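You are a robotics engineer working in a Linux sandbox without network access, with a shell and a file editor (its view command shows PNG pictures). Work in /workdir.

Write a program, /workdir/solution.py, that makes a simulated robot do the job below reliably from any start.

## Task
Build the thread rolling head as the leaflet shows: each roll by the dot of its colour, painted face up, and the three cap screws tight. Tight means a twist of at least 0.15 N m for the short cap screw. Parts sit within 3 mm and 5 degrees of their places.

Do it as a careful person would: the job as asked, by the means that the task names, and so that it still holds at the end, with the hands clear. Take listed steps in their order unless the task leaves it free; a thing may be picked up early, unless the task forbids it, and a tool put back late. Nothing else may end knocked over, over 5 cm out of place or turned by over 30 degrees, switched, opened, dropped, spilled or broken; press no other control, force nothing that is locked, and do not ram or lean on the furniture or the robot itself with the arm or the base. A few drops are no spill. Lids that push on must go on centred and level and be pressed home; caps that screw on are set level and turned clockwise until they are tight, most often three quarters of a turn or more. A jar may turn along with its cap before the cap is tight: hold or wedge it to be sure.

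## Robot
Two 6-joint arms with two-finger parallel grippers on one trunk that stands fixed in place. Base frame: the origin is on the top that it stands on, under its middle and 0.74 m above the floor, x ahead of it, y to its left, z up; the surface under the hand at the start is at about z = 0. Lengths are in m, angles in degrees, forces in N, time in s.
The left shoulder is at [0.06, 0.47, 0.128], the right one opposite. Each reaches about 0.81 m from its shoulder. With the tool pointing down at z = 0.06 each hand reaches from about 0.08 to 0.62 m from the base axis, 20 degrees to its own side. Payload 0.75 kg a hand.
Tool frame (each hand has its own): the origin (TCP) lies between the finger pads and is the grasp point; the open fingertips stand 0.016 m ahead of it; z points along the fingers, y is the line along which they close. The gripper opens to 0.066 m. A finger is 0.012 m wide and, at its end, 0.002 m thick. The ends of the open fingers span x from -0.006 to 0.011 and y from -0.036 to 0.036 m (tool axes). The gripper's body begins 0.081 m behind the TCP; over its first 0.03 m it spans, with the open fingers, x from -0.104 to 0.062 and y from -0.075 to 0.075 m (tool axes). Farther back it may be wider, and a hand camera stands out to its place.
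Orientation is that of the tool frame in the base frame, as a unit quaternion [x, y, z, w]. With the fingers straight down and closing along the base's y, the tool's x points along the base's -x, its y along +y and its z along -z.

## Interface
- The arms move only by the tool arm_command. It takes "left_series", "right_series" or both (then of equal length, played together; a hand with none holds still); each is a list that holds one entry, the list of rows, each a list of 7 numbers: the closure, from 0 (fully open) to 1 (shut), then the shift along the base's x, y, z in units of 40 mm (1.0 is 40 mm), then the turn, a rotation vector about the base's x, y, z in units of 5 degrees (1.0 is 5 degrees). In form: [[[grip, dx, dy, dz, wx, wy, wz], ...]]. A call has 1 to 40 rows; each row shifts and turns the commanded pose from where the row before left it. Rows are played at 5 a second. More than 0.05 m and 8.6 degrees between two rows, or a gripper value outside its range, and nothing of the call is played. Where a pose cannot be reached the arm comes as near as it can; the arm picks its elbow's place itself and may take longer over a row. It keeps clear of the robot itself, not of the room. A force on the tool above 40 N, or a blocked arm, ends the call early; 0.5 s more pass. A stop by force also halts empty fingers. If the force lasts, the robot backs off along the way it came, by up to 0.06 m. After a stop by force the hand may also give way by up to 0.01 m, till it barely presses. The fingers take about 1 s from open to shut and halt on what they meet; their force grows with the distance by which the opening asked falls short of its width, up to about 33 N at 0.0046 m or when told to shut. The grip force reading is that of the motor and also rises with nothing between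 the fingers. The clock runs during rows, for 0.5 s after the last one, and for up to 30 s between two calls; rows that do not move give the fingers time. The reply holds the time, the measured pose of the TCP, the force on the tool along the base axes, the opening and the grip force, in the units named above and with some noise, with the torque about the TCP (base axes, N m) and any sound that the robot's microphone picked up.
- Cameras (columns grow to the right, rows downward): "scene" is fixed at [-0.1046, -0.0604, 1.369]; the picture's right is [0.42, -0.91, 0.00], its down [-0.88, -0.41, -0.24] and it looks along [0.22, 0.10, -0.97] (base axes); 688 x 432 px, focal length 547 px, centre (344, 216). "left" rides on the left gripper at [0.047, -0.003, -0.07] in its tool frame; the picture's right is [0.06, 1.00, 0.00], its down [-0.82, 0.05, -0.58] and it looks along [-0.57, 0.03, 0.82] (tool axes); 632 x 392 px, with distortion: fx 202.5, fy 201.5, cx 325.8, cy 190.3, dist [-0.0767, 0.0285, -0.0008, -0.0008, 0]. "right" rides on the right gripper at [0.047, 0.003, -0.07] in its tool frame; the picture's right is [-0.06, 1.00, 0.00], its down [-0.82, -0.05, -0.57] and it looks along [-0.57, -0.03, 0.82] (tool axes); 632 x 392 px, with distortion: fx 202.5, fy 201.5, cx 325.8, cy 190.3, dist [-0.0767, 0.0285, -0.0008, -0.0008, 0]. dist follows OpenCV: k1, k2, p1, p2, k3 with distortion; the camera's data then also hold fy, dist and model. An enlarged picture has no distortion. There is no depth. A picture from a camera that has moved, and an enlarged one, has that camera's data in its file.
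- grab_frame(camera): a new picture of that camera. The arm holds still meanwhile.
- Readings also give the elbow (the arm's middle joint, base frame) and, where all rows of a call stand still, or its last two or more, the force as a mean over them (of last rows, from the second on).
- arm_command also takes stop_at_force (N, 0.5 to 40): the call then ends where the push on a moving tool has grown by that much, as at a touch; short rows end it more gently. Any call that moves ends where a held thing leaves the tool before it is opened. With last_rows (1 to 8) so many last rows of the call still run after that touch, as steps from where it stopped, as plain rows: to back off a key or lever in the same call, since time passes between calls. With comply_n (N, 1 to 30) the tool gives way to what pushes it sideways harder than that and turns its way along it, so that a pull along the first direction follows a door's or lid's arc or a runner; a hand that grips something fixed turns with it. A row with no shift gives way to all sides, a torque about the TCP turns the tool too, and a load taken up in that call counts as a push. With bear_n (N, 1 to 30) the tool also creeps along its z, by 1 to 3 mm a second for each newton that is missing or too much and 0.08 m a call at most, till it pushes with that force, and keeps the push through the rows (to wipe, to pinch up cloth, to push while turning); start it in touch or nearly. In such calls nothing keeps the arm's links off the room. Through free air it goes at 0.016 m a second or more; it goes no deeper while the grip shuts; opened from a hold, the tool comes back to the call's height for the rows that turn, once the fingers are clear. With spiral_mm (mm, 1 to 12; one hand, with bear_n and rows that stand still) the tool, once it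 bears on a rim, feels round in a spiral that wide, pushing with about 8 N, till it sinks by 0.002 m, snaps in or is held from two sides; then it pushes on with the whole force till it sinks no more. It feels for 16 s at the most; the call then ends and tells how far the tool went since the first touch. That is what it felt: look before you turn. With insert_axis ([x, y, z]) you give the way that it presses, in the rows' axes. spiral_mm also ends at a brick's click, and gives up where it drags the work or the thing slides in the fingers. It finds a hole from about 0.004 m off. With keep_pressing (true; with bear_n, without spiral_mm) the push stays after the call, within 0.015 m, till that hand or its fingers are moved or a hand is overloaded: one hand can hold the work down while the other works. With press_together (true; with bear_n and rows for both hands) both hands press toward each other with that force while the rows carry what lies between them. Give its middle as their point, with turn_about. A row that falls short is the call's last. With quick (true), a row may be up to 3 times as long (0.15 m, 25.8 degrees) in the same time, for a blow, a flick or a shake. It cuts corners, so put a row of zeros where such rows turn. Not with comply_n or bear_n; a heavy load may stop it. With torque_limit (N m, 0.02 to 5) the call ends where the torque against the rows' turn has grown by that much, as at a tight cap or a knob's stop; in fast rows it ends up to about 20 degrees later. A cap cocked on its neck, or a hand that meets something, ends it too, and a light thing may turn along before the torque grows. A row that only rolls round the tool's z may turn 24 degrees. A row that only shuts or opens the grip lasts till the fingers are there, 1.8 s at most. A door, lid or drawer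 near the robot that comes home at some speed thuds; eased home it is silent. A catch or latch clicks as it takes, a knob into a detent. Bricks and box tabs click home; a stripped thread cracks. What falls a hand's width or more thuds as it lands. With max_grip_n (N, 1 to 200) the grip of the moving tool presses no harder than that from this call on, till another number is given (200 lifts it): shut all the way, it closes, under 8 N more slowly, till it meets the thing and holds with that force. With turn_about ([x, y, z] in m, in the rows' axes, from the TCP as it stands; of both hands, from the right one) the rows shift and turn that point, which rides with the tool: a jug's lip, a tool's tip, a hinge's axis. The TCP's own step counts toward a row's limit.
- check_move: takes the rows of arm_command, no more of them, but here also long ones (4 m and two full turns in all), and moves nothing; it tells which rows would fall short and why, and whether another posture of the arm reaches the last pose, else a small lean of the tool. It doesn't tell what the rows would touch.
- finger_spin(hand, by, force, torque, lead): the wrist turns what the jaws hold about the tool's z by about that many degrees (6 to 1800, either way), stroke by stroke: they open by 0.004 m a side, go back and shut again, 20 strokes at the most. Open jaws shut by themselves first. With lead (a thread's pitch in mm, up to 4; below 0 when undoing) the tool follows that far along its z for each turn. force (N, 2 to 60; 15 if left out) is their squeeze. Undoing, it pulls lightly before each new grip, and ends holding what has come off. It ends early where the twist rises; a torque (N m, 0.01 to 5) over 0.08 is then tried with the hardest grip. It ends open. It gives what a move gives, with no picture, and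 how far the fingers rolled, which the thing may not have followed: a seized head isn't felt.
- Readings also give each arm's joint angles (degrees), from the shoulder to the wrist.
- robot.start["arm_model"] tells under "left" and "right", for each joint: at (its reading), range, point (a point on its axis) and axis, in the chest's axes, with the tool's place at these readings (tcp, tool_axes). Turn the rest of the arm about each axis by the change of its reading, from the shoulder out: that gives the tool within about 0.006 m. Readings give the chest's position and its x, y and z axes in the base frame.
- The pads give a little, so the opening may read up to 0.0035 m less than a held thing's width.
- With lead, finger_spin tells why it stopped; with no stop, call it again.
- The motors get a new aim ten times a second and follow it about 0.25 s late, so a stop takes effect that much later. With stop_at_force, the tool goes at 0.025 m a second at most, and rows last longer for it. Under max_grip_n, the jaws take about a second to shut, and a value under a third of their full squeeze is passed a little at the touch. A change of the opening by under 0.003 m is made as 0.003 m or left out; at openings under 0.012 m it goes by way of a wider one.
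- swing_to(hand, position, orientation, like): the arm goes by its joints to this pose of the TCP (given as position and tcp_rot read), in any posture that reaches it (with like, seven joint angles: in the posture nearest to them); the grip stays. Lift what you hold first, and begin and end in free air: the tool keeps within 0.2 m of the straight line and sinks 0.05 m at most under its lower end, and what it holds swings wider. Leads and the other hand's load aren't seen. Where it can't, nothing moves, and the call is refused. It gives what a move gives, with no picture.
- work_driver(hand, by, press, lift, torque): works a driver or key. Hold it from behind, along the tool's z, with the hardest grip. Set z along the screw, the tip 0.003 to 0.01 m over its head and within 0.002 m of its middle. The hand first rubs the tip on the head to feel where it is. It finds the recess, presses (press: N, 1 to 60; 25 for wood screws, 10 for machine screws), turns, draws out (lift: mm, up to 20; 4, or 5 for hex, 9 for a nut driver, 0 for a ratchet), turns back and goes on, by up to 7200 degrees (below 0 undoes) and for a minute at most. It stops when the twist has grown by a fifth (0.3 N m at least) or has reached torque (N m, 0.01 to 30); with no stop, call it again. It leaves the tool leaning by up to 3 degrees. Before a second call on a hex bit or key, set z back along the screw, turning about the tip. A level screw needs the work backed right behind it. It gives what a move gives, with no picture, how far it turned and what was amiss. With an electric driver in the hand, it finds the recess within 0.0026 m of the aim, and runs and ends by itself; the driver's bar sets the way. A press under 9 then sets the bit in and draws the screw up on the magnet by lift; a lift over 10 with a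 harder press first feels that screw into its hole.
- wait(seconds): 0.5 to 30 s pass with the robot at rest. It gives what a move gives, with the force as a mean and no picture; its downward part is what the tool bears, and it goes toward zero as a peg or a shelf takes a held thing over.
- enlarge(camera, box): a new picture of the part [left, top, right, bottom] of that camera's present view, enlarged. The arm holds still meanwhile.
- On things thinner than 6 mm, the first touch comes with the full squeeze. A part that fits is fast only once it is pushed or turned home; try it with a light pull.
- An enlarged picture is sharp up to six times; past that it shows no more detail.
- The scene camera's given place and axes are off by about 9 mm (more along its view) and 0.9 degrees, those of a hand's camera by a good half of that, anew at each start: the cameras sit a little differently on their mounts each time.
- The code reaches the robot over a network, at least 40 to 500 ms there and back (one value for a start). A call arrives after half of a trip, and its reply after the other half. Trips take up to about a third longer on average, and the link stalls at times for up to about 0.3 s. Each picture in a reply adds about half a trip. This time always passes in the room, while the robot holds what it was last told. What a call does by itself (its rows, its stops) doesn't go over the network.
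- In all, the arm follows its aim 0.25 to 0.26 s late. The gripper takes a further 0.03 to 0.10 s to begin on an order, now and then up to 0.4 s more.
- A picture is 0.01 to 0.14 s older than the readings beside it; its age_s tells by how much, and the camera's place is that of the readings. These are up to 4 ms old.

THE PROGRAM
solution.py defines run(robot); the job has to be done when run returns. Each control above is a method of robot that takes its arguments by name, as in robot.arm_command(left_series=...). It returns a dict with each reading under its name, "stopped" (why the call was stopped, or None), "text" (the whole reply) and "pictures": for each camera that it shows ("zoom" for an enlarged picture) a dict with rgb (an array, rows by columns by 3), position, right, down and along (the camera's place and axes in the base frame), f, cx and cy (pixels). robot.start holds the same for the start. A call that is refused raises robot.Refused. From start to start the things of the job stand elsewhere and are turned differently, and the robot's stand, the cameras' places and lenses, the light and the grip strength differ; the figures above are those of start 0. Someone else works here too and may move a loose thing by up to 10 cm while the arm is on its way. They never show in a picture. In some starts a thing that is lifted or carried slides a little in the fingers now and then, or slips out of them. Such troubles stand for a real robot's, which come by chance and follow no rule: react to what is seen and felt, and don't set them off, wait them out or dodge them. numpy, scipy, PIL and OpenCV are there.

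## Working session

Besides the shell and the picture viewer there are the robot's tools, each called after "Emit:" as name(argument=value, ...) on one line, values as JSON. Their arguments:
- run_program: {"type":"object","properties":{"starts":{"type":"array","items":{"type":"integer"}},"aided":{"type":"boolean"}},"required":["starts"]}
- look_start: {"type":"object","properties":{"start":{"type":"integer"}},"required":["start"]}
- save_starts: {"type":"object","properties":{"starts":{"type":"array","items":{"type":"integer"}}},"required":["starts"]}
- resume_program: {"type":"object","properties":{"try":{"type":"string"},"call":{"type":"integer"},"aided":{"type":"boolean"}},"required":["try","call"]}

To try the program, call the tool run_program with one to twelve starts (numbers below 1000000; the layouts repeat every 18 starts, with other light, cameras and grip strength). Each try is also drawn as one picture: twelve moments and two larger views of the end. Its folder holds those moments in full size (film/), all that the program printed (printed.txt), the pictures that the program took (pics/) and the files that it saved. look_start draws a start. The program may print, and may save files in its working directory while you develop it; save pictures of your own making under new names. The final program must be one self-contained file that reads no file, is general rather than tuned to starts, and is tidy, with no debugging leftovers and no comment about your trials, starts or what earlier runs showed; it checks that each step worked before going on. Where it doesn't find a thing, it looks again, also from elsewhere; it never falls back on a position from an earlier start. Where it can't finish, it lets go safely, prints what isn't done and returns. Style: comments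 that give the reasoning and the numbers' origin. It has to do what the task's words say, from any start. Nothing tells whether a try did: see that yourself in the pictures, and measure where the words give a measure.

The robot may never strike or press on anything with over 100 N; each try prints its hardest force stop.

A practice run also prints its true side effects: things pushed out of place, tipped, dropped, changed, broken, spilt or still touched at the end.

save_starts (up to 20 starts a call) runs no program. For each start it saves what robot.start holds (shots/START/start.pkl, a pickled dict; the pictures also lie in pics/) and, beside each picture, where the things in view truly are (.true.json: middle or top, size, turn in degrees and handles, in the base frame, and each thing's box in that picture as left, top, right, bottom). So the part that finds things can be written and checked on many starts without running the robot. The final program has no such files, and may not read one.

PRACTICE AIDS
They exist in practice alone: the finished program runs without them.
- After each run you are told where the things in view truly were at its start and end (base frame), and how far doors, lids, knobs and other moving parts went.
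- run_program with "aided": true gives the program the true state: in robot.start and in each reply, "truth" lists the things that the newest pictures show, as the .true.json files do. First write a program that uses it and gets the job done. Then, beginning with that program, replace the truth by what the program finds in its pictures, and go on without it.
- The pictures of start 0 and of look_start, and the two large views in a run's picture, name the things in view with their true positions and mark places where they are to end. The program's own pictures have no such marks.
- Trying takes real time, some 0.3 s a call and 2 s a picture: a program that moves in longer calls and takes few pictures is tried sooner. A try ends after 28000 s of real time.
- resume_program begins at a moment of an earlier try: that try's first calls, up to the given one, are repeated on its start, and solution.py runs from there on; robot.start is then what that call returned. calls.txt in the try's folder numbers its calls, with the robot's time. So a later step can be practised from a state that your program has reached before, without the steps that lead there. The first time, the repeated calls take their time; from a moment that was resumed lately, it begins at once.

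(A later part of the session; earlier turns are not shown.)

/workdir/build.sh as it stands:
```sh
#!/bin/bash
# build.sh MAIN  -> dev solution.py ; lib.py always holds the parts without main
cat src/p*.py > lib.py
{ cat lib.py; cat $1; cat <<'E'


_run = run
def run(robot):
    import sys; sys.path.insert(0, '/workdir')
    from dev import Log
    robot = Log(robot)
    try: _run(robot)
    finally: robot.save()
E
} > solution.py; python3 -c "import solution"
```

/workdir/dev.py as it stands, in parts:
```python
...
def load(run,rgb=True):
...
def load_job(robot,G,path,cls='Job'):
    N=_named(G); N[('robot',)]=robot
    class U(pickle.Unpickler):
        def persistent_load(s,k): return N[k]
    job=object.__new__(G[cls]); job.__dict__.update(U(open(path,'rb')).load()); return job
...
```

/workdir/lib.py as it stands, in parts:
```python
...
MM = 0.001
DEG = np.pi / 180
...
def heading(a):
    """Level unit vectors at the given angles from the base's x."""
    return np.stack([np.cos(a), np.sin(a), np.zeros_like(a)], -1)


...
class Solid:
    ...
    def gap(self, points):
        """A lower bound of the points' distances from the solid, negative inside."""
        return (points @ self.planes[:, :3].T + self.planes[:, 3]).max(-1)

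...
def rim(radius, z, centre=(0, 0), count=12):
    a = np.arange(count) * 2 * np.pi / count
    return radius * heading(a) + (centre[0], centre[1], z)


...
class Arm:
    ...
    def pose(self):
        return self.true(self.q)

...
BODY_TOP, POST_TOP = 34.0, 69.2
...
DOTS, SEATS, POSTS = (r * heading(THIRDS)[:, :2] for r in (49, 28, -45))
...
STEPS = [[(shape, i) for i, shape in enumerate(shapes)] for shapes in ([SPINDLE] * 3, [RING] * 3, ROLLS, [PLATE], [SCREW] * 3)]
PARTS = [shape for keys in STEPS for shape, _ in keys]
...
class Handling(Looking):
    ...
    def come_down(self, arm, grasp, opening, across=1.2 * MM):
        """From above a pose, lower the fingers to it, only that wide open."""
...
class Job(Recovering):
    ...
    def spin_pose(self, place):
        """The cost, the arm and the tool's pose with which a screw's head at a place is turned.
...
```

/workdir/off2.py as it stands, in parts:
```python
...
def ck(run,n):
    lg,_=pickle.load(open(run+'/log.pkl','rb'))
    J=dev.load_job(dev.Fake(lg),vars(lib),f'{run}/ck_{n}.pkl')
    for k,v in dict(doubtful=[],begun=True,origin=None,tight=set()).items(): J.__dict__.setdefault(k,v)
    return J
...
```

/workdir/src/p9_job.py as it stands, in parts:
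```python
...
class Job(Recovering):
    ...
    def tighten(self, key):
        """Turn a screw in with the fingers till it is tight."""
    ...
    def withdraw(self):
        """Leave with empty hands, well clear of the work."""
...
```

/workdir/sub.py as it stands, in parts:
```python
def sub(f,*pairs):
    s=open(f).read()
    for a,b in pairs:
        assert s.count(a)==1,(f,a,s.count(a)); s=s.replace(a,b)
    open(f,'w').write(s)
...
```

```bash
cd /workdir; cat src/p8r*.py src/p8t*.py src/p9*.py; cat m_job.py m_drop.py
```

```text
# ---------------------------------------------------------------- putting things right

class Recovering(Handling):
    """Gets clear after a trouble, and finds out anew where everything is."""

    def back_off(self, arm):
        """Open fingers that hold nothing loose, and lift the hand slowly out of the work."""
        arm.read(self.robot.wait(seconds=1))
        arm.feel_load()
        if not arm.held and arm.opening > 2 * MM:
            arm.set_opening(arm.opening + TO_LET_GO)
        for up in np.arange(OVER_HEAD - arm.pose(PINCH)[2], 0, -10 * MM):
            if arm.reaches(arm.pose.shifted(up * EZ)):
                return arm.ease_to(arm.pose.shifted(up * EZ), step=8 * MM, touching=True)

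    def take_stock(self):
        """Find the head and all the parts, from more places as long as something is missing."""
        bench = self.bench
        shots = self.survey()
        if self.handled:
            self.review_head()
        self.look_for_fallen(shots)
        more = self.closer_pictures()
        while bench.missing():
            pictures = next(more, None)
            if pictures is None:
                break
            shots += pictures
            bench.things += [] if bench.all_of(LEAFLET) else find_leaflet(shots)
            for shot in pictures:
                self.take_in(shot)
            self.look_for_fallen(pictures)
            self.robot.say('closer: missing', [s.name for s in bench.missing()])  #DBG

    def look_for_fallen(self, shots):
        """Search pictures for those missing parts that have been in a hand."""
        bench = self.bench
        solids = [solid for thing in bench.fixed + bench.things + [bench.head] for solid in thing.solids]
        for shape in self.handled.intersection(bench.missing()):
            found = [thing for shot in shots for thing in find_fallen(shot, shape, solids)]
            if found:
                bench.note(max(found, key=lambda thing: thing.quality))
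                self.robot.say('fallen', shape.name, len(found), bench.things[-1].centre / MM, bench.things[-1].pose.axis, bench.things[-1].support)  #DBG

    def review_head(self):
        """If the parts of the present step do not add up, see which of them sit on the head: one
        may have dropped into its place, or have been drawn out of it again."""
        bench = self.bench
        keys = bench.step()
        if any(bench.count(shape) != PARTS.count(shape) for shape, _ in keys):
            for key in keys:
                if key not in bench.mounted:
                    bench.mount(key, unscrewed(key))
            self.doubtful = list(dict.fromkeys(self.doubtful + keys))
        if self.doubtful:
            self.confirm()


# ---------------------------------------------------------------- turning screws

PITCH = 1.25 * MM               # of an M8 thread
TURNING_GRIP = 27.5 * MM * EZ   # on a screw; the fingertips then stay 4.5 mm clear of the plate
NEARLY_HOME = 0.6 * MM          # a screw's height is reckoned from its turns, to about half of this
TIGHT = 0.15                    # N m, from the task
NOTCH = 6 * DEG                 # on its seat a screw's twist grows by about 0.08 N m in this much


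class Turning:
    """Fingers that stand open round a screw's head, with the tool at the pose upright, and turn it
    by the wrist's last joint. A roll is a reading of that joint."""

    def __init__(self, bench, arm, key, upright):
        self.bench, self.arm, self.key, self.upright = bench, arm, key, upright
        self.first, self.last = arm.roll_room()
        self.roll = self.middle = arm.solve(upright.p, upright.R)[5]

    def stance(self, roll, height):
        """The hand turns about its pinch, or else the head would work out of the fingers."""
        R = self.upright.R @ about(EZ, roll - self.middle)
        return Pose((self.bench.head.pose * seat(*self.key))(TURNING_GRIP + height * EZ) - R @ PINCH, R)

    def grip(self, roll):
        """Take a new grip at that roll."""
        arm, self.roll = self.arm, roll
        pose = self.stance(roll, self.bench.height(self.key))
        arm.set_opening(SCREW.width + TO_TAKE)
        arm.roll_to(roll)
        for _ in range(3):
            if length(arm.off_by(pose, PINCH)) > 1.3 * MM:
                arm.ease_to(pose, PINCH)
                arm.trim(pose, PINCH, 0.8 * MM)
        arm.set_opening(0)
        if not SCREW.width - SQUEEZE < arm.opening < SCREW.width + 1.5 * MM:
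            raise Trouble("the fingers missed the screw")

    def turn_by(self, angle, pause=0):
        """Turn the screw, following its thread down."""
        height = self.bench.height(self.key)
        angles = np.linspace(0, angle, int(angle / (8 * DEG)) + 2)[1:]
        heights = np.maximum(height - angles / (2 * np.pi) * PITCH, 0)
        path = self.arm.through([self.stance(self.roll + a, h) for a, h in zip(angles, heights)])
        self.bench.mount(self.key, seat(*self.key).shifted(heights[-1] * EZ))
        self.roll += angle
        self.arm.play(path, touching=True, pause=pause)

    def run_down(self):
        """Turn the screw in long strokes till it is nearly home."""
        while (angle := (self.bench.height(self.key) - NEARLY_HOME) / PITCH * 2 * np.pi) > NOTCH:
            self.grip(self.first)
            self.turn_by(min(angle, self.last - self.first))
            self.arm.robot.say('  stroke', self.bench.height(self.key) / MM, self.arm.opening / MM, self.arm.torque[2] * 100, self.arm.off_by(self.stance(self.roll, self.bench.height(self.key)), PINCH) / MM)  #DBG

    def pull(self):
        """Turn on notch by notch till the head resists so much that it prises the fingers apart or
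        aside; going on from there would throw it out of them. Returns the most twist felt, as a
        list of one, or an empty list if the wrist comes to its end first."""
        arm = self.arm
        least, twist, start = arm.opening, 0.0, arm.pose(PINCH)
        felt = []  #DBG
        while self.roll + NOTCH < self.last:
            self.turn_by(NOTCH, pause=2)
            least, twist = min(least, arm.opening), max(twist, arm.torque[2])
            felt.append(round(arm.torque[2] * 100))  #DBG
            if arm.opening > least + 0.55 * MM or length((arm.pose(PINCH) - start)[:2]) > 2.5 * MM:
                arm.robot.say('  pull', len(felt), felt[-6:], (arm.opening - least) / MM, (arm.pose(PINCH) - start) / MM, arm.reply[arm.name + '_finger_force'], [(round(t['centre'][2] * 1e3), t['yaw']) for t in arm.robot.truth or [] if 'cap screw' in t['name'] and length(np.array(t['centre'][:2]) - arm.pose.p[:2]) < .02])  #DBG
                return [twist]
        return []

    def draw_tight(self):
        """Pull till the twist has surely passed the mark. Its reading scatters by 0.03 N m, and a
        weak grip gives little more than is asked for; but each pull draws the screw a little
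        tighter. So the less they pass the mark by, the more pulls are made."""
        twists = []
        for _ in range(14):
            # A new grip three notches back meets the head as it did before the twist rose, and
            # so does one half a turn farther back.
            back = max(self.roll - 3 * NOTCH, self.first)
            self.grip(back if back < self.last - 10 * NOTCH else back - np.pi)
            twists += self.pull()
            if len(twists) > 1 and sum(max(twist - TIGHT, 0) for twist in twists) > 0.25:
                return
        if not twists or np.median(twists) < TIGHT:
            raise Trouble("the screw does not get tight")


# ---------------------------------------------------------------- the job

MOST_TROUBLES = 8               # in a row, with no part added and no screw tightened


class Job(Recovering):
    """Builds the head step by step."""

    def __init__(self, robot):
        super().__init__(robot)
        self.origin = None      # where the body was found
        self.tight = set()      # the keys of the tight screws

    def choose(self, keys):
        """The easiest way to bring some loose part straight to one of these seats."""
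        options = []
        for arm in self.arms:
            for thing in self.bench.choices(keys[0][0]):
                ways = grasps(self.bench, arm, thing)
                for key in keys:
                    cost, hold = transfer(self.bench, arm, thing, self.bench.head.pose * unscrewed(key), ways)
                    options.append((cost + (arm in self.parked), arm, thing, hold))
        if not options:
            raise Trouble(f"no {keys[0][0].name} is to be seen")
        return min(options, key=lambda option: option[0])

    def hand_over(self, keys, to_beat):
        """Set a part down where, and so that, an arm can take it to one of these seats at less
        than that cost; returns whether there was such a way."""
        bench, shape, best = self.bench, keys[0][0], (np.inf,)

        def onward(thing, pose):
            cost = min(transfer(bench, arm, Thing(shape, pose), bench.head.pose * unscrewed(keys[0]))[0] for arm in self.arms)
            if thing.pose.axis[2] < -0.5 and lying(pose):       # half way up is a gain in itself
                return min(cost, 30)
            return cost if cost < to_beat - 3 else np.inf

        for thing in bench.choices(shape):
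            ways = {arm: grasps(bench, arm, thing) for arm in self.arms}
            for spot in bench.free_places(shape, thing)[:90:6]:
                for pose in upright_at(shape, spot) * (shape is not SCREW) + lying_at(shape, spot):
                    cost, hold, arm = min((transfer(bench, arm, thing, pose, ways[arm]) + (arm,) for arm in self.arms),
                                          key=lambda option: option[0])
                    if cost < best[0]:
                        best = min(best, (cost + onward(thing, pose), arm, thing, hold, pose), key=lambda option: option[0])
                if best[0] < 16:
                    break
            if best[0] < np.inf:
                cost, arm, thing, hold, pose = best
                self.robot.say('hand over', shape.name, arm.name, cost, thing.centre / MM, pose.p / MM, pose.axis)  #DBG
                self.take(arm, thing, hold)
                self.set_down(arm, pose)
                return True
        return False

    def fetch(self, keys):
        """Take up a part for one of these seats, or move it to where that is easier."""
        self.robot.tag = keys[0][0].name; self.robot.checkpoint(self, globals())  #DBG
        cost, arm, thing, hold = self.choose(keys)
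        if cost > 25 and self.hand_over(keys, cost):
            return
        if cost == np.inf:
            raise Trouble(f"no way was found to bring the {thing.shape.name} to the head")
        self.robot.say('fetch', thing.shape.name, arm.name, cost, thing.centre / MM, 'lean', angle_between((thing.pose * hold).axis, -EZ) / DEG)  #DBG
        self.take(arm, thing, hold)

    def deliver(self, arm, keys):
        """Put the load on at the easiest of these seats, or aside if its hold suits none."""
        self.robot.tag = arm.held.shape.name  #DBG
        cost, key = min(((self.way_on(arm, key)[0], key) for key in keys if key[0] is arm.held.shape),
                        key=lambda option: option[0], default=(np.inf, None))
        self.robot.say('deliver', arm.held.shape.name, key and key[1], cost, 'lean', angle_between(arm.held.pose.axis, -EZ) / DEG)  #DBG
        if cost == np.inf:
            self.put_aside(arm)
        else:
            self.put_on(arm, key)

    def spin_pose(self, place):
        """The cost, the arm and the tool's pose with which a screw's head at a place is turned.
        The tool stands on the screw's axis, and leans only as far as the arm's reach demands."""
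        way, lean = (x.ravel() for x in np.meshgrid(np.arange(12) * 30 * DEG, np.array([0, 2, 4, 6, 9]) * DEG))
        options = []
        for arm in self.arms:
            R = turn(heading(way) * lean[:, None]) @ pointing(np.arctan2(*(place - arm.shoulder)[1::-1]))
            p = place - PINCH[2] * R[..., 2]
            q = arm.solve(p, R, SPARE)
            cost = (lean / (3 * DEG))**2 + (np.maximum(65 * DEG - q[:, 2], 0) / (12 * DEG))**2 + (arm is self.right)
            cost += sum(12 * np.exp(-(length((q - bad)[:, :5]) / (5 * DEG))**2) for bad in arm.shunned)
            options += [(c, arm, Pose(*pose)) for c, *pose in zip(cost, p, R) if not np.isnan(c)]
        return min(options, key=lambda option: option[0], default=(np.inf, None, None))

    def tighten(self, key):
        """Turn a screw in with the fingers till it is tight."""
        bench = self.bench
        self.robot.tag = 'tighten'; self.robot.checkpoint(self, globals())  #DBG

        def stance():
            _, arm, pose = self.spin_pose((bench.head.pose * bench.mounted[key].pose)(TURNING_GRIP))
            if not arm:
                raise Trouble("no arm reaches the screw upright")
            self.go(arm, pose.shifted(30 * MM * EZ))
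            return arm, pose

        self.inspect(stance()[0], key)
        arm, upright = stance()
        self.robot.say('tighten', key[1], arm.name, angle_between(upright.axis, -EZ) / DEG, 'height', bench.height(key) / MM)  #DBG
        self.come_down(arm, upright, SCREW.width + TO_TAKE, 0.6 * MM)
        turning = Turning(bench, arm, key, upright)
        turning.run_down()
        turning.draw_tight()
        self.let_go(arm, SCREW, 20 * MM)
        arm.roll_to(0)
        self.inspect(arm, key)
        if bench.height(key) > 2 * MM:
            raise Trouble("the screw is stuck above its seat")
        self.tight.add(key)

    def draw_out(self):
        """Slide the bare body outward if a post stands too near the trunk to be reached upright.
        The shut fingers pull it by its bore, so it does not turn. It stays within 43 mm of where
        it was found; returns whether it was moved."""
        bench, arm = self.bench, self.left
        self.origin = bench.head.pose.p if self.origin is None else self.origin

        def cost(shift):
            return sum(self.spin_pose(bench.head.pose(np.r_[post, POST_TOP + 20] * MM) + shift)[0] for post in POSTS)

        def free(shift):
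            edge = np.vstack([bench.head.pose(rim(62 * MM, 2 * MM, count=48)) + share * shift for share in (0.5, 1)])
            return min(solid.gap(edge).min() for thing in bench.things for solid in thing.obstacles) > 0

        if cost(0) < 4:
            return False
        goals = [self.origin + far * heading(way) for far in np.array([15, 25, 35, 43]) * MM for way in np.arange(-5, 6) * 15 * DEG]
        shifts = [(goal - bench.head.pose.p) * (1, 1, 0) for goal in goals]
        shift = min(filter(free, shifts), key=lambda s: min(cost(s), 99) + length(s) / (50 * MM), default=0 * EZ)
        bore = (BODY_TOP - 4) * MM * EZ
        R = pointing(*(x.ravel() for x in np.meshgrid(SPINS, np.array([0, 8, 16, -8, -16]) * DEG)))
        p, hand = bench.head.pose(bore) - R @ PINCH, hand_points(0)
        ways = costs(bench, arm, p + 12 * MM * EZ, R, hand) + costs(bench, arm, p + shift, R, hand, bench.head)
        self.robot.tag = 'draw'; self.robot.checkpoint(self, globals()); self.robot.say('draw out', shift / MM, cost(0), cost(shift), ways.min())  #DBG
        if not cost(shift) < cost(0) - 1 or length(shift) > 50 * MM or ways.min() == np.inf:
            return False
        R = R[np.argmin(ways)]
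        self.go(arm, Pose(bench.head.pose(bore) - R @ PINCH + 75 * MM * EZ, R))
        self.look_at_head(self.picture_of_head(arm))
        start = Pose(bench.head.pose(bore) - R @ PINCH, R)
        self.come_down(arm, start, 0)
        # The soft arm trails its aim by some 15 mm under the body's friction; that is added on.
        play = 5 * MM * unit(shift)         # of the fingers in the bore
        end, lead = start.shifted(shift + play), np.zeros(3)
        for _ in range(4):
            arm.ease_to(end.shifted(lead), PINCH, 4 * MM, touching=True)
            lag = -arm.off_by(end, PINCH)
            self.robot.say('  pulled', lag / MM, arm.force)  #DBG
            if length(lag) < 3 * MM:
                break
            lead = np.clip(lead + 0.8 * lag, -22 * MM, 22 * MM)
        moved = (arm.pose(PINCH) - start(PINCH) - play) * (1, 1, 0)
        bench.head = Thing(bench.head.shape, bench.head.pose.shifted(moved))
        arm.ease_to(start.shifted(moved + 5 * MM * EZ), PINCH, touching=True)
        arm.ease_to(start.shifted(moved + 75 * MM * EZ), PINCH, 15 * MM)
        arm.set_opening(FULL_OPENING)
        self.look_at_head(self.picture_of_head(arm))
        return True

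    def undone(self):
        """What is still to do, in words."""
        return ([f"{shape.name} {i + 1} is not on" for keys in STEPS for shape, i in keys if (shape, i) not in self.bench.mounted]
                + [f"screw {key[1] + 1} is not tight" for key in STEPS[-1] if key not in self.tight])

    def advance(self):
        """Do the next thing. All three screws go in before any is tightened, as the plate has play."""
        self.tight &= set(self.bench.mounted)
        keys, loaded = self.bench.open_seats(), [arm for arm in self.arms if arm.held]
        if loaded:
            self.deliver(loaded[0], keys)
        elif not self.handled and self.draw_out():
            pass
        elif keys:
            self.fetch(keys)
        else:
            self.tighten(next(key for key in STEPS[-1] if key not in self.tight))

    def build(self):
        """Work through the steps. After a trouble: get clear, take stock and go on from there."""
        troubles, fewest, lost = 0, len(self.undone()), True
        for _ in range(150):
            try:
                if lost:
                    for arm in self.arms if troubles else ():
                        self.back_off(arm)
                    self.take_stock()
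                    lost = False
                if not self.undone():
                    break
                self.advance()
            except (Trouble, self.robot.Refused) as trouble:
                print(f"Trouble: {trouble}")
                self.robot.say('TROUBLE', trouble); self.robot.checkpoint(self, globals())  #DBG
                troubles, lost = troubles + 1, True
                if troubles > MOST_TROUBLES:
                    break
            if len(self.undone()) < fewest:
                troubles, fewest = 0, len(self.undone())
        self.withdraw()
        print("Not done: " + "; ".join(self.undone()) if self.undone() else "The head is built and its screws are tight.")

    def withdraw(self):
        """Leave with empty hands, well clear of the work."""
        for arm in self.arms:
            for action in [self.back_off] + [self.put_aside] * bool(arm.held) + [self.park]:
                try:
                    action(arm)
                except (Trouble, self.robot.Refused) as trouble:
                    print(f"Trouble: {trouble}")


def run(robot):
    Job(robot).build()


class Dropper(Job):
    def deliver(self, arm, keys):
        if not hasattr(self, 'todo'):
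            self.rng = np.random.default_rng(int(abs(self.bench.head.pose.p[0]) * 1e7)); r = self.rng
            self.todo = [(SPINDLE, r.integers(3)), (RING, r.integers(3)), (ROLLS[r.integers(3)], None), (PLATE, None), (SCREW, r.integers(3))]
        shape = arm.held.shape; n = sum(k[0] is shape for k in self.bench.mounted)
        hit = [t for t in self.todo if t[0] is shape and t[1] in (None, n)]
        if hit:
            self.todo.remove(hit[0]); key = [k for k in keys if k[0] is shape][0]
            rows = route(self.bench, arm, vantage(self.bench, arm, self.way_on(arm, key)[2]))
            k = int(len(rows) * self.rng.uniform(.15, .9)) + 1
            real = self.robot.arm_command
            def slip(**kw):
                r = list(kw.values())[0][0]; r = [list(x) for x in r]
                for x in r[max(len(r) - 2, 0):]: x[0] = 1 - (shape.width + .006) / FULL_OPENING
                return real(**{list(kw)[0]: [r]})
            self.robot.arm_command = slip; arm.play(rows[:k + 1]); del self.robot.arm_command
            arm.set_opening(0)
            self.robot.say('DROP', shape.name, k, len(rows), arm.pose(PINCH) / MM, [(t['centre'], t['tilt']) for t in self.robot.truth or [] if shape.name.split()[-1] in t['name'] and 'block' not in t['name'] and 'body' not in t['name']])
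            raise Trouble('dropped')
        super().deliver(arm, keys)


def run(robot):
    Dropper(robot).build()
```

```bash
cd /workdir; grep -n "draw out\|pulled\|head " runs/024_start41/say.txt | head -30; cat dev.py | head -120; cat off2.py; cat ev.py
```

```text
4:[59 100s] survey: missing [] head [160.6  67.5  -0.5] 0.89 leaflet(481,-96) leaflet(481,-91) plate(351,382) screw(263,-61) spindle block(313,149) ring(194,363) ring(130,177) red roll(201,-225) screw(376,-154) ring(380,-61) screw(362,-13) yellow roll(158,-347) blue roll(281,2) spindle(316,191) spindle(313,147) spindle(309,104) screw block(318,-183)
5:[59 100s] draw out [30.4 30.4  0. ] inf 1.78 1.17
6:[61 113s]   head 0.95 0.9 [0.3 0.2 0.6] [ 0.   0.  -0.1]
9:[66 128s]   pulled [12.5  6.7 -3.1] [-2.9 -7.9 -2.8]
10:[67 131s]   pulled [12.6  7.  -1.9] [-8.5 -5.8  7.9]
11:[68 134s]   pulled [ 2.3  2.6 -1.6] [-7.6 -7.1 13.2]
12:[69 138s]   pulled [ 2.3  2.7 -1.4] [ -7.9 -10.9  13.5]
13:[73 145s]   head 0.96 0.92 [-3.5 -1.  -0. ] [ 0.  -0.  -4.8]
14:[73 145s] draw out [ 5.5  3.4 -0. ] 4.0 1.78 0.73
15:[75 147s]   head 0.96 0.93 [-0.   0.3  0.1] [-0. -0.  0.]
18:[80 160s]   pulled [ 4.8  2.4 -0.9] [ 0.1 -7.1 -2.2]
19:[81 162s]   pulled [ 4.8  2.5 -0.8] [-3.  -2.9  5.7]
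20:[82 165s]   pulled [ 4.8  2.5 -0.9] [-4.3 -5.   6.9]
21:[83 168s]   pulled [ 4.8  2.5 -0.9] [-6.4 -3.8  6.4]
22:[87 175s]   head 0.96 0.93 [-0.7 -0.9 -0.1] [0. 0. 0.]
23:[87 175s] draw out [ 5.6  3.  -0. ] 4.0 1.78 0.73
24:[89 177s]   head 0.95 0.93 [ 0.   0.  -0.1] [0. 0. 0.]
27:[94 189s]   pulled [ 3.2  2.8 -0.5] [ 0.  -8.  -2.8]
28:[95 191s]   pulled [ 3.5  2.3 -1.1] [-0.7 -9.5 -2. ]
29:[96 194s]   pulled [ 3.7  2.4 -0.8] [-2.2 -5.5  9.7]
30:[97 196s]   pulled [ 3.7  2.5 -0.9] [-5.  -6.2 10.7]
31:[101 204s]   head 0.96 0.93 [-2.  -0.5  0.1] [-0.  0. -0.]
32:[101 204s] draw out [ 5.6  3.  -0. ] 4.0 1.78 0.73
33:[103 205s]   head 0.95 0.93 [ 0.1 -0.1  0.3] [-0.  0.  0.]
36:[108 218s]   pulled [ 5.2  1.8 -0. ] [ 0.1 -6.8 -1.5]
37:[109 220s]   pulled [ 4.8  2.  -0.1] [-4.8  1.7  0.8]
38:[110 223s]   pulled [5.  2.3 0.6] [-3.6 -6.2 -0.5]
39:[111 225s]   pulled [4.7 2.1 0.1] [-4.7 -8.5 -4. ]
40:[115 233s]   head 0.96 0.93 [-0.9 -0.8 -0.4] [-0.  0. -0.]
41:[115 233s] draw out [ 5.5  3.  -0. ] 4.0 1.78 0.73
"""development helpers: logging wrapper and loaders"""
import numpy as np, pickle, time, glob, cv2
class Log:
    def __init__(s,robot):
        s.r=robot; s.start=robot.start; s.Refused=robot.Refused; s.log=[('start',{},s.strip(robot.start),None)]; s.tag=None; s.notes=[]; s.now=0; s.last=None; s.out=open('say.txt','w'); s.truth=robot.start.get('truth')
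    def strip(s,r):
        o={k:v for k,v in r.items() if k!='pictures'}
        o['pictures']={c:{k:v for k,v in p.items() if k!='rgb'} for c,p in r.get('pictures',{}).items()}
        return o
    def note(s,*a,**k): s.notes.append((len(s.log)-1,a,pickle.loads(pickle.dumps(plain(k)))))
    def say(s,*a):
        with np.printoptions(precision=1,suppress=True,linewidth=200): print(f'[{len(s.log)-1} {s.now:.0f}s]',*[(round(float(x),2) if isinstance(x,(float,np.floating)) else x) for x in a],flush=True,file=s.out)
    def shot(s,sh): s.flush(); s.last=(len(s.log)-1,sh)
    def flush(s):
        if s.last: s.notes.append((s.last[0],('fits',),dict(fits=[(p.astype('f4'),g.astype('f2')) for p,g in s.last[1].fits[-8:]],held=plain(s.last[1].held and (s.last[1].held.shape.name,s.last[1].held.pose)))))
    def __getattr__(s,n):
        f=getattr(s.r,n)
        def g(**kw):
            t=time.time(); r=f(**kw); o=s.strip(r); o['real']=time.time()-t; s.now=r.get('time_s',s.now); s.truth=r.get('truth',s.truth)
            s.log.append((n,kw,o,s.tag))
            if len(s.log)%50==0: s.save()
            return r
        return g
    def save(s): pickle.dump((s.log,s.notes),open('log.pkl','wb'))
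def plain(x):
    if isinstance(x,dict): return {k:plain(v) for k,v in x.items()}
    if isinstance(x,(list,tuple)): return [plain(v) for v in x]
    if type(x).__name__=='Pose': return ('Pose',x.p,x.R)
    return x
def load(run,rgb=True):
    lg,notes=pickle.load(open(run+'/log.pkl','rb')); fs=[f for f in glob.glob(run+'/pics/*.png') if not f.split('/')[-1].startswith('000')]
    fs.sort(key=lambda f:int(f.split('/')[-1].split('_')[0]))
    out=[]; k=0; last=lg[0][2]
    for i,(n,kw,r,tag) in enumerate(lg):
        if 'left_position' in r: last=r
        if i and r['pictures']:
            p=dict(list(r['pictures'].values())[0]); p['file']=fs[k]; k+=1
            if rgb: p['rgb']=cv2.imread(p['file'])[:,:,::-1].copy()
            p['cam']=kw['camera']; p['read']=last; p['tag']=tag; p['truth']=r.get('truth'); p['i']=i; out.append(p)
    return lg,notes,out
class Fake:
    def __init__(s,lg): s.start=lg[0][2]
    def note(s,*a,**k): pass
    def shot(s,sh): pass
    def say(s,*a):
        with np.printoptions(precision=1,suppress=True,linewidth=200): print(*a)

def _named(G):
    o={('cls',k):v for k,v in G.items() if isinstance(v,type) and k in('Pose','Solid','Arm','Shape','Thing','Bench','Job','Handling','Looking','Recovering')}
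    for k,v in G.items():
        for x in (v if isinstance(v,list) else [v]):
            if type(x).__name__=='Shape' and k.isupper(): o['shape',x.name]=x
    return o
def dump_job(job,G,path):
    ids={id(v):k for k,v in _named(G).items()}; ids[id(job.robot)]=('robot',)
    class P(pickle.Pickler):
        def persistent_id(s,o): return ids.get(id(o))
    lens=[a.lens for a in job.arms]; rep=[a.reply for a in job.arms]
    for a in job.arms: a.lens={k:v for k,v in a.lens.items() if k!='rgb'}; a.reply={k:v for k,v in a.reply.items() if k!='pictures'}
    P(open(path,'wb')).dump(job.__dict__)
def load_job(robot,G,path,cls='Job'):
    N=_named(G); N[('robot',)]=robot
    class U(pickle.Unpickler):
        def persistent_load(s,k): return N[k]
    job=object.__new__(G[cls]); job.__dict__.update(U(open(path,'rb')).load()); return job
def _ck(s,job,G): dump_job(job,G,f'{s.dir}ck_{len(s.log)-1+s.base}.pkl')
Log.checkpoint=_ck; Log.dir=''; Log.base=0; Fake.checkpoint=lambda *a:None
class Replay:
    "returns the logged replies"
    class Refused(Exception): pass
    def __init__(s,run):
        s.lg,_,ps=load(run); s.start=s.lg[0][2]; s.k=0; s.ps={p['i']:p for p in ps}
    def __getattr__(s,n):
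        def g(**kw):
            s.k+=1
            if s.k>=len(s.lg): raise EOFError
            m,k2,r,_=s.lg[s.k]
            if m!=n: raise EOFError(f'call {s.k}: {n} but logged {m}')
            r=dict(r)
            if s.k in s.ps: r['pictures']={'zoom':s.ps[s.k]}
            return r
        return g
"""offline: planning calls on checkpoints"""
from lib import *; import lib, dev, pickle, time
def ck(run,n):
    lg,_=pickle.load(open(run+'/log.pkl','rb'))
    J=dev.load_job(dev.Fake(lg),vars(lib),f'{run}/ck_{n}.pkl')
    for k,v in dict(doubtful=[],begun=True,origin=None,tight=set()).items(): J.__dict__.setdefault(k,v)
    return J
if __name__=='__main__':
    for n in (53,138,245,265,307):
        J=ck('runs/017_start6',n); keys=J.bench.open_seats(); t=time.time()
        cost,arm,thing,hold=J.choose(keys); print(keys[0][0].name,cost,arm.name,time.time()-t)
        if cost>25:
            J.take=lambda *a:None; J.set_down=lambda *a:None; print(J.hand_over(keys,cost),time.time()-t); continue
        arm.held=Thing(thing.shape,hold.inverse()); arm.opening=thing.shape.width; c,l,ab=J.way_on(arm,keys[0]); v=vantage(J.bench,arm,ab); print(c,(v.p-ab.p)/MM,time.time()-t)
        J.set_down=lambda a,p:print('aside',p.p,p.axis); J.put_aside(arm); print(time.time()-t)
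        J.gets_to=lambda a,p:print(a.name,(p*a.mount).p-J.bench.head.pose.p); arm.held=None; list(J.close_ups(J.bench.head.pose(.05*EZ),.06)); print(time.time()-t)
# ev.py RUNS : things that moved while not held / slips / slides
import pickle,sys,numpy as np
for run in sys.argv[1:]:
    lg,notes=pickle.load(open(run+'/log.pkl','rb')); known={}; out=[]
    prev=None
    for i,(n,kw,r,tag) in enumerate(lg):
        T=r.get('truth')
        if r.get('stopped') and 'torque' not in r['stopped']: out.append(f"  {i} {r['time_s']}s {tag} STOP {r['stopped'][:70]} rows {len((kw.get('left_series') or kw.get('right_series'))[0])}")
        snd=[l for l in r.get('text','').split('\n') if 'sound' in l.lower() or 'heard' in l.lower()]
        if snd: out.append(f'  {i} {tag} {snd[0][:80]}')
        if not T: continue
        if 'left_position' in r: hands=[np.array(r[h+'_position']) for h in('left','right')]
        for t in T:
            if any(k in t['name'] for k in('ring','spindle','screw')) and 'block' not in t['name']:
                c=np.array(t['centre']); L=known.setdefault(t['name'],[])
                if c[2]<.04 and min(np.linalg.norm(c-h) for h in hands)>.04 and not any(np.linalg.norm(c-x)<.006 for x in L):
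                    L.append(c)
                    if len(L)>3 and c[2]<.03: out.append(f"  {i} {tag} new place of {t['name']} {c} tilt {t['tilt']}")
                continue
            c=np.array(t['centre']); o=known.get(t['name'])
            if o is not None and np.linalg.norm(c-o[0])>.004 and c[2]<.04 and (min(np.linalg.norm(c-h) for h in hands)>.04 or 'body' in t['name']): out.append(f"  {i} {tag} {t['name']} {o[0]} -> {c} yaw {o[1]}->{t['yaw']} tilt {t['tilt']} (last seen {o[2]})")
            if o is None or np.linalg.norm(c-o[0])>.004: known[t['name']]=(c,t['yaw'],i)
            else: known[t['name']]=(o[0],o[1],i)
    print(run); print('\n'.join(out))
```

```bash
cd /workdir; for r in runs/023_start*; do echo $r; grep "draw out\|pulled" $r/say.txt | head -8; done; grep -h "draw out\|pulled" runs/024_start38/say.txt runs/024_start39/say.txt | head -20
```

```text
runs/023_start18
runs/023_start19
runs/023_start20
[53 95s] draw out [33.8 -9.1  0. ] 9.0 0.0 0.74
[60 118s]   pulled [19.8  2.5 -2. ] [-9.9 10.8  7. ]
[61 122s]   pulled [ 8.1  6.5 -2.3] [-12.3   7.7   8.9]
[62 125s]   pulled [ 7.9  6.5 -2.2] [-10.7  -2.8  12.7]
[63 129s]   pulled [ 6.1  4.7 -2.1] [-10.   -5.2  16.1]
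runs/023_start21
[54 84s] draw out [33.8  9.1  0. ] inf 0.0 0.73
[61 102s]   pulled [12.1  4.1 -1.3] [-10.8   4.8   3.6]
[62 105s]   pulled [ 5.1  3.  -1.3] [-11.8   3.5   8.9]
[63 108s]   pulled [ 5.2  3.  -1.1] [-13.2  -1.9  16.6]
[64 111s]   pulled [-2.3  1.4 -1.1] [-9.4 -4.2 16.2]
runs/023_start22
runs/023_start23
[53 94s] draw out [30.4 30.4  0. ] inf 1.78 1.17
[60 120s]   pulled [15.1 11.  -2.6] [ -3.3 -11.7  -0.4]
[61 123s]   pulled [ 9.6  5.2 -2.8] [ -6.2 -10.8   1.7]
[62 127s]   pulled [ 9.4  5.1 -2.5] [-10.2  -7.4  13.6]
[63 131s]   pulled [ 9.6  5.1 -2. ] [-11.3 -12.1  17.4]
[67 138s] draw out [13.3  5.1 -0. ] 9.0 1.78 0.73
[74 152s]   pulled [12.7  4.8 -0.3] [-3.8 -6.5 -4.1]
[75 155s]   pulled [12.   5.  -0.6] [-9.6  1.4  3. ]
runs/023_start24
runs/023_start25
runs/023_start26
[53 84s] draw out [11.1 41.5  0. ] 4.52 1.2 0.96
[60 106s]   pulled [12.8 17.1 -3.6] [  4.5 -14.4  -0.3]
[61 110s]   pulled [11.5 12.7 -3. ] [ -4.  -10.3   9.1]
[62 114s]   pulled [11.4 12.9 -2.8] [ -4.7 -12.9  13.7]
[63 118s]   pulled [11.3 13.  -2.8] [-14.3  -2.5  11.3]
runs/023_start27
runs/023_start28
runs/023_start29
[53 82s] draw out [41.5 11.1  0. ] inf 0.44 1.17
[60 103s]   pulled [15.6  5.3 -0.9] [-9.3  3.2  4. ]
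[61 106s]   pulled [ 3.3  2.5 -1. ] [-9.2  3.   7.6]
[62 109s]   pulled [ 3.3  2.6 -1.1] [-7.3 -6.3  3.5]
[63 112s]   pulled [ 3.3  2.3 -1. ] [-8.7 -4.7 10.5]
[59 93s] draw out [33.8 -9.1  0. ] 9.0 0.0 0.74
[66 115s]   pulled [18.3  1.9 -1. ] [-10.1   9.    5.6]
[67 118s]   pulled [ 6.3  4.9 -1.2] [-10.8   8.    6.5]
[68 122s]   pulled [ 5.6  4.5 -1.3] [-9.6  0.7 14.8]
[69 125s]   pulled [ 4.8  3.6 -1.2] [-9.9 -3.3 10.8]
[59 100s] draw out [33.8  9.1  0. ] inf 0.0 0.73
[66 123s]   pulled [15.2  4.5 -0.5] [-10.2   2.7   2.9]
[67 126s]   pulled [ 5.4  2.1 -0.8] [-10.7   3.4   4.8]
[68 130s]   pulled [ 3.6  2.1 -0.9] [-11.9   2.    7.9]
[69 133s]   pulled [-8.1  0.7 -0.9] [-9.   0.1  9.3]
```

```bash
cd /workdir; cat > bm.py <<'E'
import pickle,sys,numpy as np
for run in sys.argv[1:]:
    lg,_=pickle.load(open(run+'/log.pkl','rb')); P=[]
    for i,(n,kw,r,tag) in enumerate(lg):
        for t in r.get('truth') or []:
            if 'body' in t['name']: P.append((i,np.array(t['centre']),t['yaw']))
    d=[np.linalg.norm(p[1]-P[0][1])*1e3 for p in P]
    print(run,'max',round(max(d),1),'end',round(d[-1],1),'yaw',P[0][2],P[-1][2])
E
python3 bm.py runs/023_start{20,21,23,26,29} runs/024_start{38,39,41}; grep -h "tighten " runs/023_start{20,21,23,26,29}/say.txt; ls runs/023_start20
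```

```text
runs/023_start20 max 31.4 end 31.4 yaw -132.0 -128.0
runs/023_start21 max 34.5 end 34.4 yaw -110.0 -110.0
runs/023_start23 max 51.1 end 51.1 yaw 108.0 108.0
runs/023_start26 max 31.3 end 31.3 yaw 117.0 117.0
runs/023_start29 max 49.7 end 49.7 yaw -46.0 -27.0
runs/024_start38 max 29.5 end 29.5 yaw -132.0 -133.0
runs/024_start39 max 39.6 end 39.6 yaw -110.0 -110.0
runs/024_start41 max 37.5 end 37.5 yaw 108.0 103.0
[374 785s] tighten 0 left 0.0
[471 1033s] tighten 1 left 0.0
[545 1232s] tighten 2 left 4.0
[621 1436s] tighten 2 left 4.0
[660 1504s] tighten 2 left 4.0
[400 683s] tighten 0 left 0.0
[510 916s] tighten 1 left 0.0
[621 1146s] tighten 2 left 0.0
[400 780s] tighten 0 left 4.0
[515 1043s] tighten 1 left 0.0
[607 1256s] tighten 1 left 0.0
[675 1378s] tighten 2 left 0.0
[770 1594s] tighten 2 left 0.0
[395 716s] tighten 0 left 0.0
[475 910s] tighten 1 left 2.0
[577 1125s] tighten 1 left 2.0
[620 1185s] tighten 1 left 2.0
[653 1241s] tighten 2 left 0.0
[448 776s] tighten 0 left 0.0
[540 985s] tighten 1 left 4.0
[649 1216s] tighten 2 left 0.0
[713 1350s] tighten 2 left 0.0
[765 1450s] tighten 2 left 0.0
calls.txt
ck_110.pkl
ck_132.pkl
ck_154.pkl
ck_176.pkl
ck_198.pkl
ck_222.pkl
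ck_245.pkl
ck_267.pkl
ck_290.pkl
ck_312.pkl
ck_335.pkl
ck_351.pkl
ck_374.pkl
ck_471.pkl
ck_53.pkl
ck_545.pkl
ck_607.pkl
ck_621.pkl
ck_637.pkl
ck_660.pkl
ck_67.pkl
ck_679.pkl
ck_683.pkl
ck_686.pkl
ck_689.pkl
ck_692.pkl
ck_695.pkl
ck_698.pkl
ck_89.pkl
film
film.png
log.pkl
pics
printed.txt
say.txt
solution.py
```

```bash
cd /workdir; cat > bm2.py <<'E'
import pickle,sys,numpy as np
for run in sys.argv[1:]:
    lg,_=pickle.load(open(run+'/log.pkl','rb')); P=[]; print(run)
    for i,(n,kw,r,tag) in enumerate(lg):
        for t in r.get('truth') or []:
            if 'body' in t['name']:
                c=np.array(t['centre'])
                if not P or np.linalg.norm(c-P[-1][0])>.0012 or abs(t['yaw']-P[-1][1])>1: P.append((c,t['yaw'])); print(' ',i,tag,c,t['yaw'])
E
python3 bm2.py runs/023_start{23,29}; grep "draw out\|pulled" runs/023_start23/say.txt; tail -5 runs/023_start23/printed.txt
```

```text
runs/023_start23
  0 None [0.161 0.07  0.035] 108.0
  60 draw [0.172 0.089 0.035] 104.0
  61 draw [0.177 0.095 0.035] 104.0
  76 draw [0.193 0.101 0.035] 102.0
  584 tighten [0.189 0.108 0.035] 103.0
  747 tighten [0.187 0.114 0.035] 108.0
runs/023_start29
  0 None [0.152 0.111 0.035] -46.0
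  60 draw [0.176 0.115 0.035] -43.0
  61 draw [0.188 0.118 0.035] -41.0
  685 tighten [0.189 0.122 0.035] -39.0
  688 tighten [0.198 0.127 0.035] -29.0
  742 tighten [0.2   0.124 0.035] -27.0
[53 94s] draw out [30.4 30.4  0. ] inf 1.78 1.17
[60 120s]   pulled [15.1 11.  -2.6] [ -3.3 -11.7  -0.4]
[61 123s]   pulled [ 9.6  5.2 -2.8] [ -6.2 -10.8   1.7]
[62 127s]   pulled [ 9.4  5.1 -2.5] [-10.2  -7.4  13.6]
[63 131s]   pulled [ 9.6  5.1 -2. ] [-11.3 -12.1  17.4]
[67 138s] draw out [13.3  5.1 -0. ] 9.0 1.78 0.73
[74 152s]   pulled [12.7  4.8 -0.3] [-3.8 -6.5 -4.1]
[75 155s]   pulled [12.   5.  -0.6] [-9.6  1.4  3. ]
[76 159s]   pulled [-4.6 -0.5 -0.4] [-7.6  1.6  2.6]
[77 161s]   pulled [-5.  -0.3 -0.4] [-2.4 -7.4 -1.6]
Trouble: the left arm was stopped: stopped in row 19 (left hand): the held thing left the tool; the commanded pose is now the measured one
Trouble: the left arm was stopped: stopped in row 19 (left hand): the held thing left the tool; the commanded pose is now the measured one
The head is built and its screws are tight.
```

```bash
cd /workdir; for r in runs/023_start*; do echo $r $(grep " shut" $r/say.txt | tail -1) $(grep -m1 "tighten " $r/say.txt); done; cat sub.py; cat m_tq.py | head -20; cat tw2.py
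```

```text
runs/023_start18 [129 250s] shut 24.6 21.2 [-1. -4.1 3.4]
runs/023_start19 [404 794s] shut 12.1 23.2 [0.5 0. 0.7] [419 824s] tighten 0 left 0.0
runs/023_start20 [358 751s] shut 11.8 28.8 [-0.4 0. 0.1] [374 785s] tighten 0 left 0.0
runs/023_start21 [383 657s] shut 12.0 23.4 [0.8 0.3 1.7] [400 683s] tighten 0 left 0.0
runs/023_start22 [402 672s] shut 11.9 33.6 [-0.1 -1. -0.2] [418 699s] tighten 0 left 0.0
runs/023_start23 [384 750s] shut 11.9 23.3 [-0.9 0. -0.6] [400 780s] tighten 0 left 4.0
runs/023_start24 [351 677s] shut 11.8 32.7 [ 0.4 -0.8 1.6] [366 705s] tighten 0 left 0.0
runs/023_start25 [159 245s] shut 12.6 33.0 [ 1.3 -0.1 1.9]
runs/023_start26 [377 687s] shut 11.8 33.3 [ 0. -0.9 1.1] [395 716s] tighten 0 left 0.0
runs/023_start27 [335 671s] shut 36.3 28.2 [-0.3 -0.1 0.1]
runs/023_start28 [351 618s] shut 11.8 33.1 [0.3 0.2 0.1] [366 644s] tighten 0 left 0.0
runs/023_start29 [400 695s] shut 11.9 27.9 [-0.1 -0.3 1.3] [448 776s] tighten 0 left 0.0
def sub(f,*pairs):
    s=open(f).read()
    for a,b in pairs:
        assert s.count(a)==1,(f,a,s.count(a)); s=s.replace(a,b)
    open(f,'w').write(s)
def cut(f,a,b,new):
    s=open(f).read(); i=s.index(a); j=s.index(b,i) if b else len(s); open(f,'w').write(s[:i]+new+s[j:])
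def run(robot):
    from dev import load_job
    job=load_job(robot,globals(),'/workdir/runs/017_start6/ck_457.pkl'); bench=job.bench
    key=(SCREW,0); arm=job.left
    def tr():
        T=robot.truth or []; b=[t for t in T if 'body' in t['name']]
        return [t['yaw'] for t in T if 'cap screw' in t['name']], b and (b[0]['centre'][:2], b[0]['yaw'])
    def stance(roll,x,up):
        c=(bench.head.pose*seat(*key))(SCREW.grip+up*MM*EZ); pose=job.spin_pose(c)[2]
        R=pose.R@about(EZ,roll*DEG-arm.solve(pose.p,pose.R)[5]); return Pose(c-R@np.array([x,0,13])*MM,R), np.array([x,0,13])*MM
    job.go(arm,stance(0,0,0)[0].shifted(30*MM*EZ))
    job.inspect(arm,key,seat(*key)); bench.mount(key,seat(*key))
    job.come_down(arm,stance(0,3,1)[0],SCREW.width+8*MM,.6*MM)
    roll=0
    x,up=2.5,3.5
    def grip(roll,force):
        arm.roll(roll*DEG-arm.q[5],23*DEG)
        g,pt=stance(roll,x,up); arm.ease_to(g,pt); arm.trim(g,pt,.8*MM); arm.closure=1.; arm.play([],pause=5,max_grip_n=force)
    def sweep(a,b,step,pause=1):
        path=[arm.solve(g.p,g.R) for g,_ in [stance(s,x,up) for s in np.linspace(a,b,int(abs(b-a)/step)+1)[1:]]]
# tw2.py RUN a b : per call, pinch offset from the true screw in the tool frame
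import sys; from viz import *
run,a,b=sys.argv[1],int(sys.argv[2]),int(sys.argv[3])
lg,notes,A,_=shots(run,lambda p:False)
for i in range(a,b+1):
    n,kw,r,tag=lg[i]
    if n!='arm_command': continue
    h='left' if 'left_series' in kw else 'right'; rows=np.array(kw[h+'_series'][0]); arm=A[h]; arm.read(r)
    T=r['truth']; body=[t for t in T if 'body' in t['name']]
    S=min([t for t in T if 'cap screw' in t['name']],key=lambda t:length(np.array(t['centre'])-arm.pose.p))
    print(i,len(rows),'g%.2f'%rows[0,0],'q6 %.0f'%(arm.q[5]/DEG),'w%.1f'%(arm.opening*1e3),'F%.0f'%r[h+'_finger_force'],'tq',int(r[h+'_torque'][2]*100),'pinch',(arm.pose(PINCH)/MM).round(1),'toolx',arm.pose.R[:2,0].round(1),'|',S['centre'],S['yaw'],body and body[0]['yaw'],(r['stopped'] or '')[:20])
```

```bash
cd /workdir; ls runs/023_start19/ck_* runs/023_start23/ck_* | tr '\n' ' '; sed -n '/tighten 0/,+12p' runs/023_start19/say.txt | head -20; tail -3 runs/023_start19/calls.txt; head -3 runs/023_start19/calls.txt
python3 - <<'E'
from off2 import *
for run,n in (('runs/023_start23',53),('runs/023_start29',53),('runs/023_start26',53),('runs/023_start21',54),('runs/023_start20',53)):
    J=ck(run,n); b=J.bench
    def cost(shift): return sum(J.spin_pose(b.head.pose(np.r_[post, POST_TOP + 20] * MM) + shift)[0] for post in POSTS)
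    def free(shift):
        edge = np.vstack([b.head.pose(rim(62 * MM, 2 * MM, count=48)) + share * shift for share in (0.5, 1)])
        return min(solid.gap(edge).min() for thing in b.things for solid in thing.obstacles) > 0
    print(run,[(far,round(min([cost(far*MM*heading(w)) for w in np.arange(-5,6)*15*DEG if free(far*MM*heading(w))],default=99),1)) for far in (0,15,25,30,35,38,40,43)])
E
```

```text
runs/023_start19/ck_119.pkl runs/023_start19/ck_127.pkl runs/023_start19/ck_150.pkl runs/023_start19/ck_174.pkl runs/023_start19/ck_196.pkl runs/023_start19/ck_220.pkl runs/023_start19/ck_243.pkl runs/023_start19/ck_267.pkl runs/023_start19/ck_283.pkl runs/023_start19/ck_306.pkl runs/023_start19/ck_329.pkl runs/023_start19/ck_354.pkl runs/023_start19/ck_381.pkl runs/023_start19/ck_396.pkl runs/023_start19/ck_419.pkl runs/023_start19/ck_497.pkl runs/023_start19/ck_53.pkl runs/023_start19/ck_584.pkl runs/023_start19/ck_75.pkl runs/023_start19/ck_98.pkl runs/023_start23/ck_102.pkl runs/023_start23/ck_125.pkl runs/023_start23/ck_147.pkl runs/023_start23/ck_172.pkl runs/023_start23/ck_196.pkl runs/023_start23/ck_219.pkl runs/023_start23/ck_245.pkl runs/023_start23/ck_268.pkl runs/023_start23/ck_292.pkl runs/023_start23/ck_314.pkl runs/023_start23/ck_339.pkl runs/023_start23/ck_363.pkl runs/023_start23/ck_377.pkl runs/023_start23/ck_400.pkl runs/023_start23/ck_515.pkl runs/023_start23/ck_53.pkl runs/023_start23/ck_584.pkl runs/023_start23/ck_607.pkl runs/023_start23/ck_67.pkl runs/023_start23/ck_675.pkl runs/023_start23/ck_747.pkl runs/023_start23/ck_770.pkl runs/023_start23/ck_81.pkl [419 824s] tighten 0 left 0.0
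[422 830s]   head 0.73 0.09 [ 0.4 -0.1 -1.1] [ 0. -0.  0.]
[422 830s]   play plate 0 0.7 0.54 [-1.2  0.9  0.5] [0.  0.1 0.1]
[422 830s]   seated screw 0 1.0 0.65 [0.2 0.2 8.1] [-0.  -0.1  0. ]
[425 835s]     trim -0.18 [ 0.1  0.2 -1.1]
[427 840s]     down [ 0.   0.  -0.1] [-55.4  -4.5 119.9   3.4  66.3   2.2]
[429 844s]     trim -0.4 [ 0.2  0.5 -0.1]
[431 855s]   stroke [ 0.2  0.5 -0.1] 10.7 height 6.9 3.0 [] [ 0.2 -2.2 -0.5] [-1.   0.3 -0. ] [(78, -2.0)]
[434 862s]     trim 0.97 [-1.1 -0.2  1. ]
[435 864s]     trim 0.41 [-0.5 -0.1  1.3]
[436 866s]     trim 0.51 [-0.3 -0.5  0.5]
[438 876s]   stroke [-0.3 -0.5  0.5] 10.7 height 5.79 2.0 [] [ 1.5 -3.1 -1.9] [-0.4 -0.   0.2] [(77, 59.0)]
[441 884s]     trim -0.95 [ 0.   1.6 -0.3]
702 1519.9 s arm_command
703 1521.7 s wait
704 1523.3 s arm_command
1 4.1 s arm_command
2 6.1 s arm_command
3 6.5 s enlarge
runs/023_start23 [(0, np.float64(inf)), (15, np.float64(inf)), (25, np.float64(9.0)), (30, np.float64(4.0)), (35, np.float64(4.0)), (38, np.float64(1.8)), (40, np.float64(1.8)), (43, np.float64(1.8))]
runs/023_start29 [(0, np.float64(inf)), (15, np.float64(9.0)), (25, np.float64(9.0)), (30, np.float64(4.0)), (35, np.float64(1.8)), (38, np.float64(1.8)), (40, np.float64(0.4)), (43, np.float64(0.4))]
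runs/023_start26 [(0, np.float64(4.5)), (15, np.float64(2.9)), (25, np.float64(2.1)), (30, np.float64(1.8)), (35, np.float64(1.6)), (38, np.float64(1.4)), (40, np.float64(1.3)), (43, np.float64(1.2))]
runs/023_start21 [(0, np.float64(inf)), (15, np.float64(4.0)), (25, np.float64(1.8)), (30, np.float64(0.4)), (35, np.float64(0.0)), (38, np.float64(0.0)), (40, np.float64(0.0)), (43, np.float64(0.0))]
runs/023_start20 [(0, np.float64(9.0)), (15, np.float64(1.8)), (25, np.float64(0.4)), (30, np.float64(0.0)), (35, np.float64(0.0)), (38, np.float64(0.0)), (40, np.float64(0.0)), (43, np.float64(0.0))]
```

```bash
cd /workdir; python3 - <<'E'
from sub import *
sub('src/p9_job.py',
("""        self.origin = None      # where the body was found
""","""        self.trail = []         # where the body stood before each time that it was slid
"""),
("""It stays within 43 mm of where
        it was found; returns whether it was moved.\"\"\"""","""It is meant to end within 40 mm
        of where it was found; returns whether it was moved.\"\"\""""),
("""        self.origin = bench.head.pose.p if self.origin is None else self.origin
""","""        origin = (self.trail + [bench.head.pose.p])[0]
"""),
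("""        if cost(0) < 4:
            return False
        goals = [self.origin + far * heading(way) for far in np.array([15, 25, 35, 43]) * MM""",
"""        # A short pull is lost in the arm's give, so a further one has to be worth more.
        if len(self.trail) > 2 or cost(0) < (8 if self.trail else 4):
            return False
        goals = [origin + far * heading(way) for far in np.array([15, 25, 35, 40]) * MM"""),
("""        self.come_down(arm, start, 0)
""","""        self.come_down(arm, start, 0)
        self.trail.append(bench.head.pose.p)
"""))
E
cat > m_res.py <<'E'


def run(robot):
    from dev import load_job
    job = load_job(robot, globals(), '/workdir/runs/023_start19/ck_419.pkl')
    job.handled, job.trail = set(PARTS), []
    for key in STEPS[-1]:
        job.tighten(key)
    job.withdraw()
E
./build.sh m_res.py
```

```text
(no output)
```

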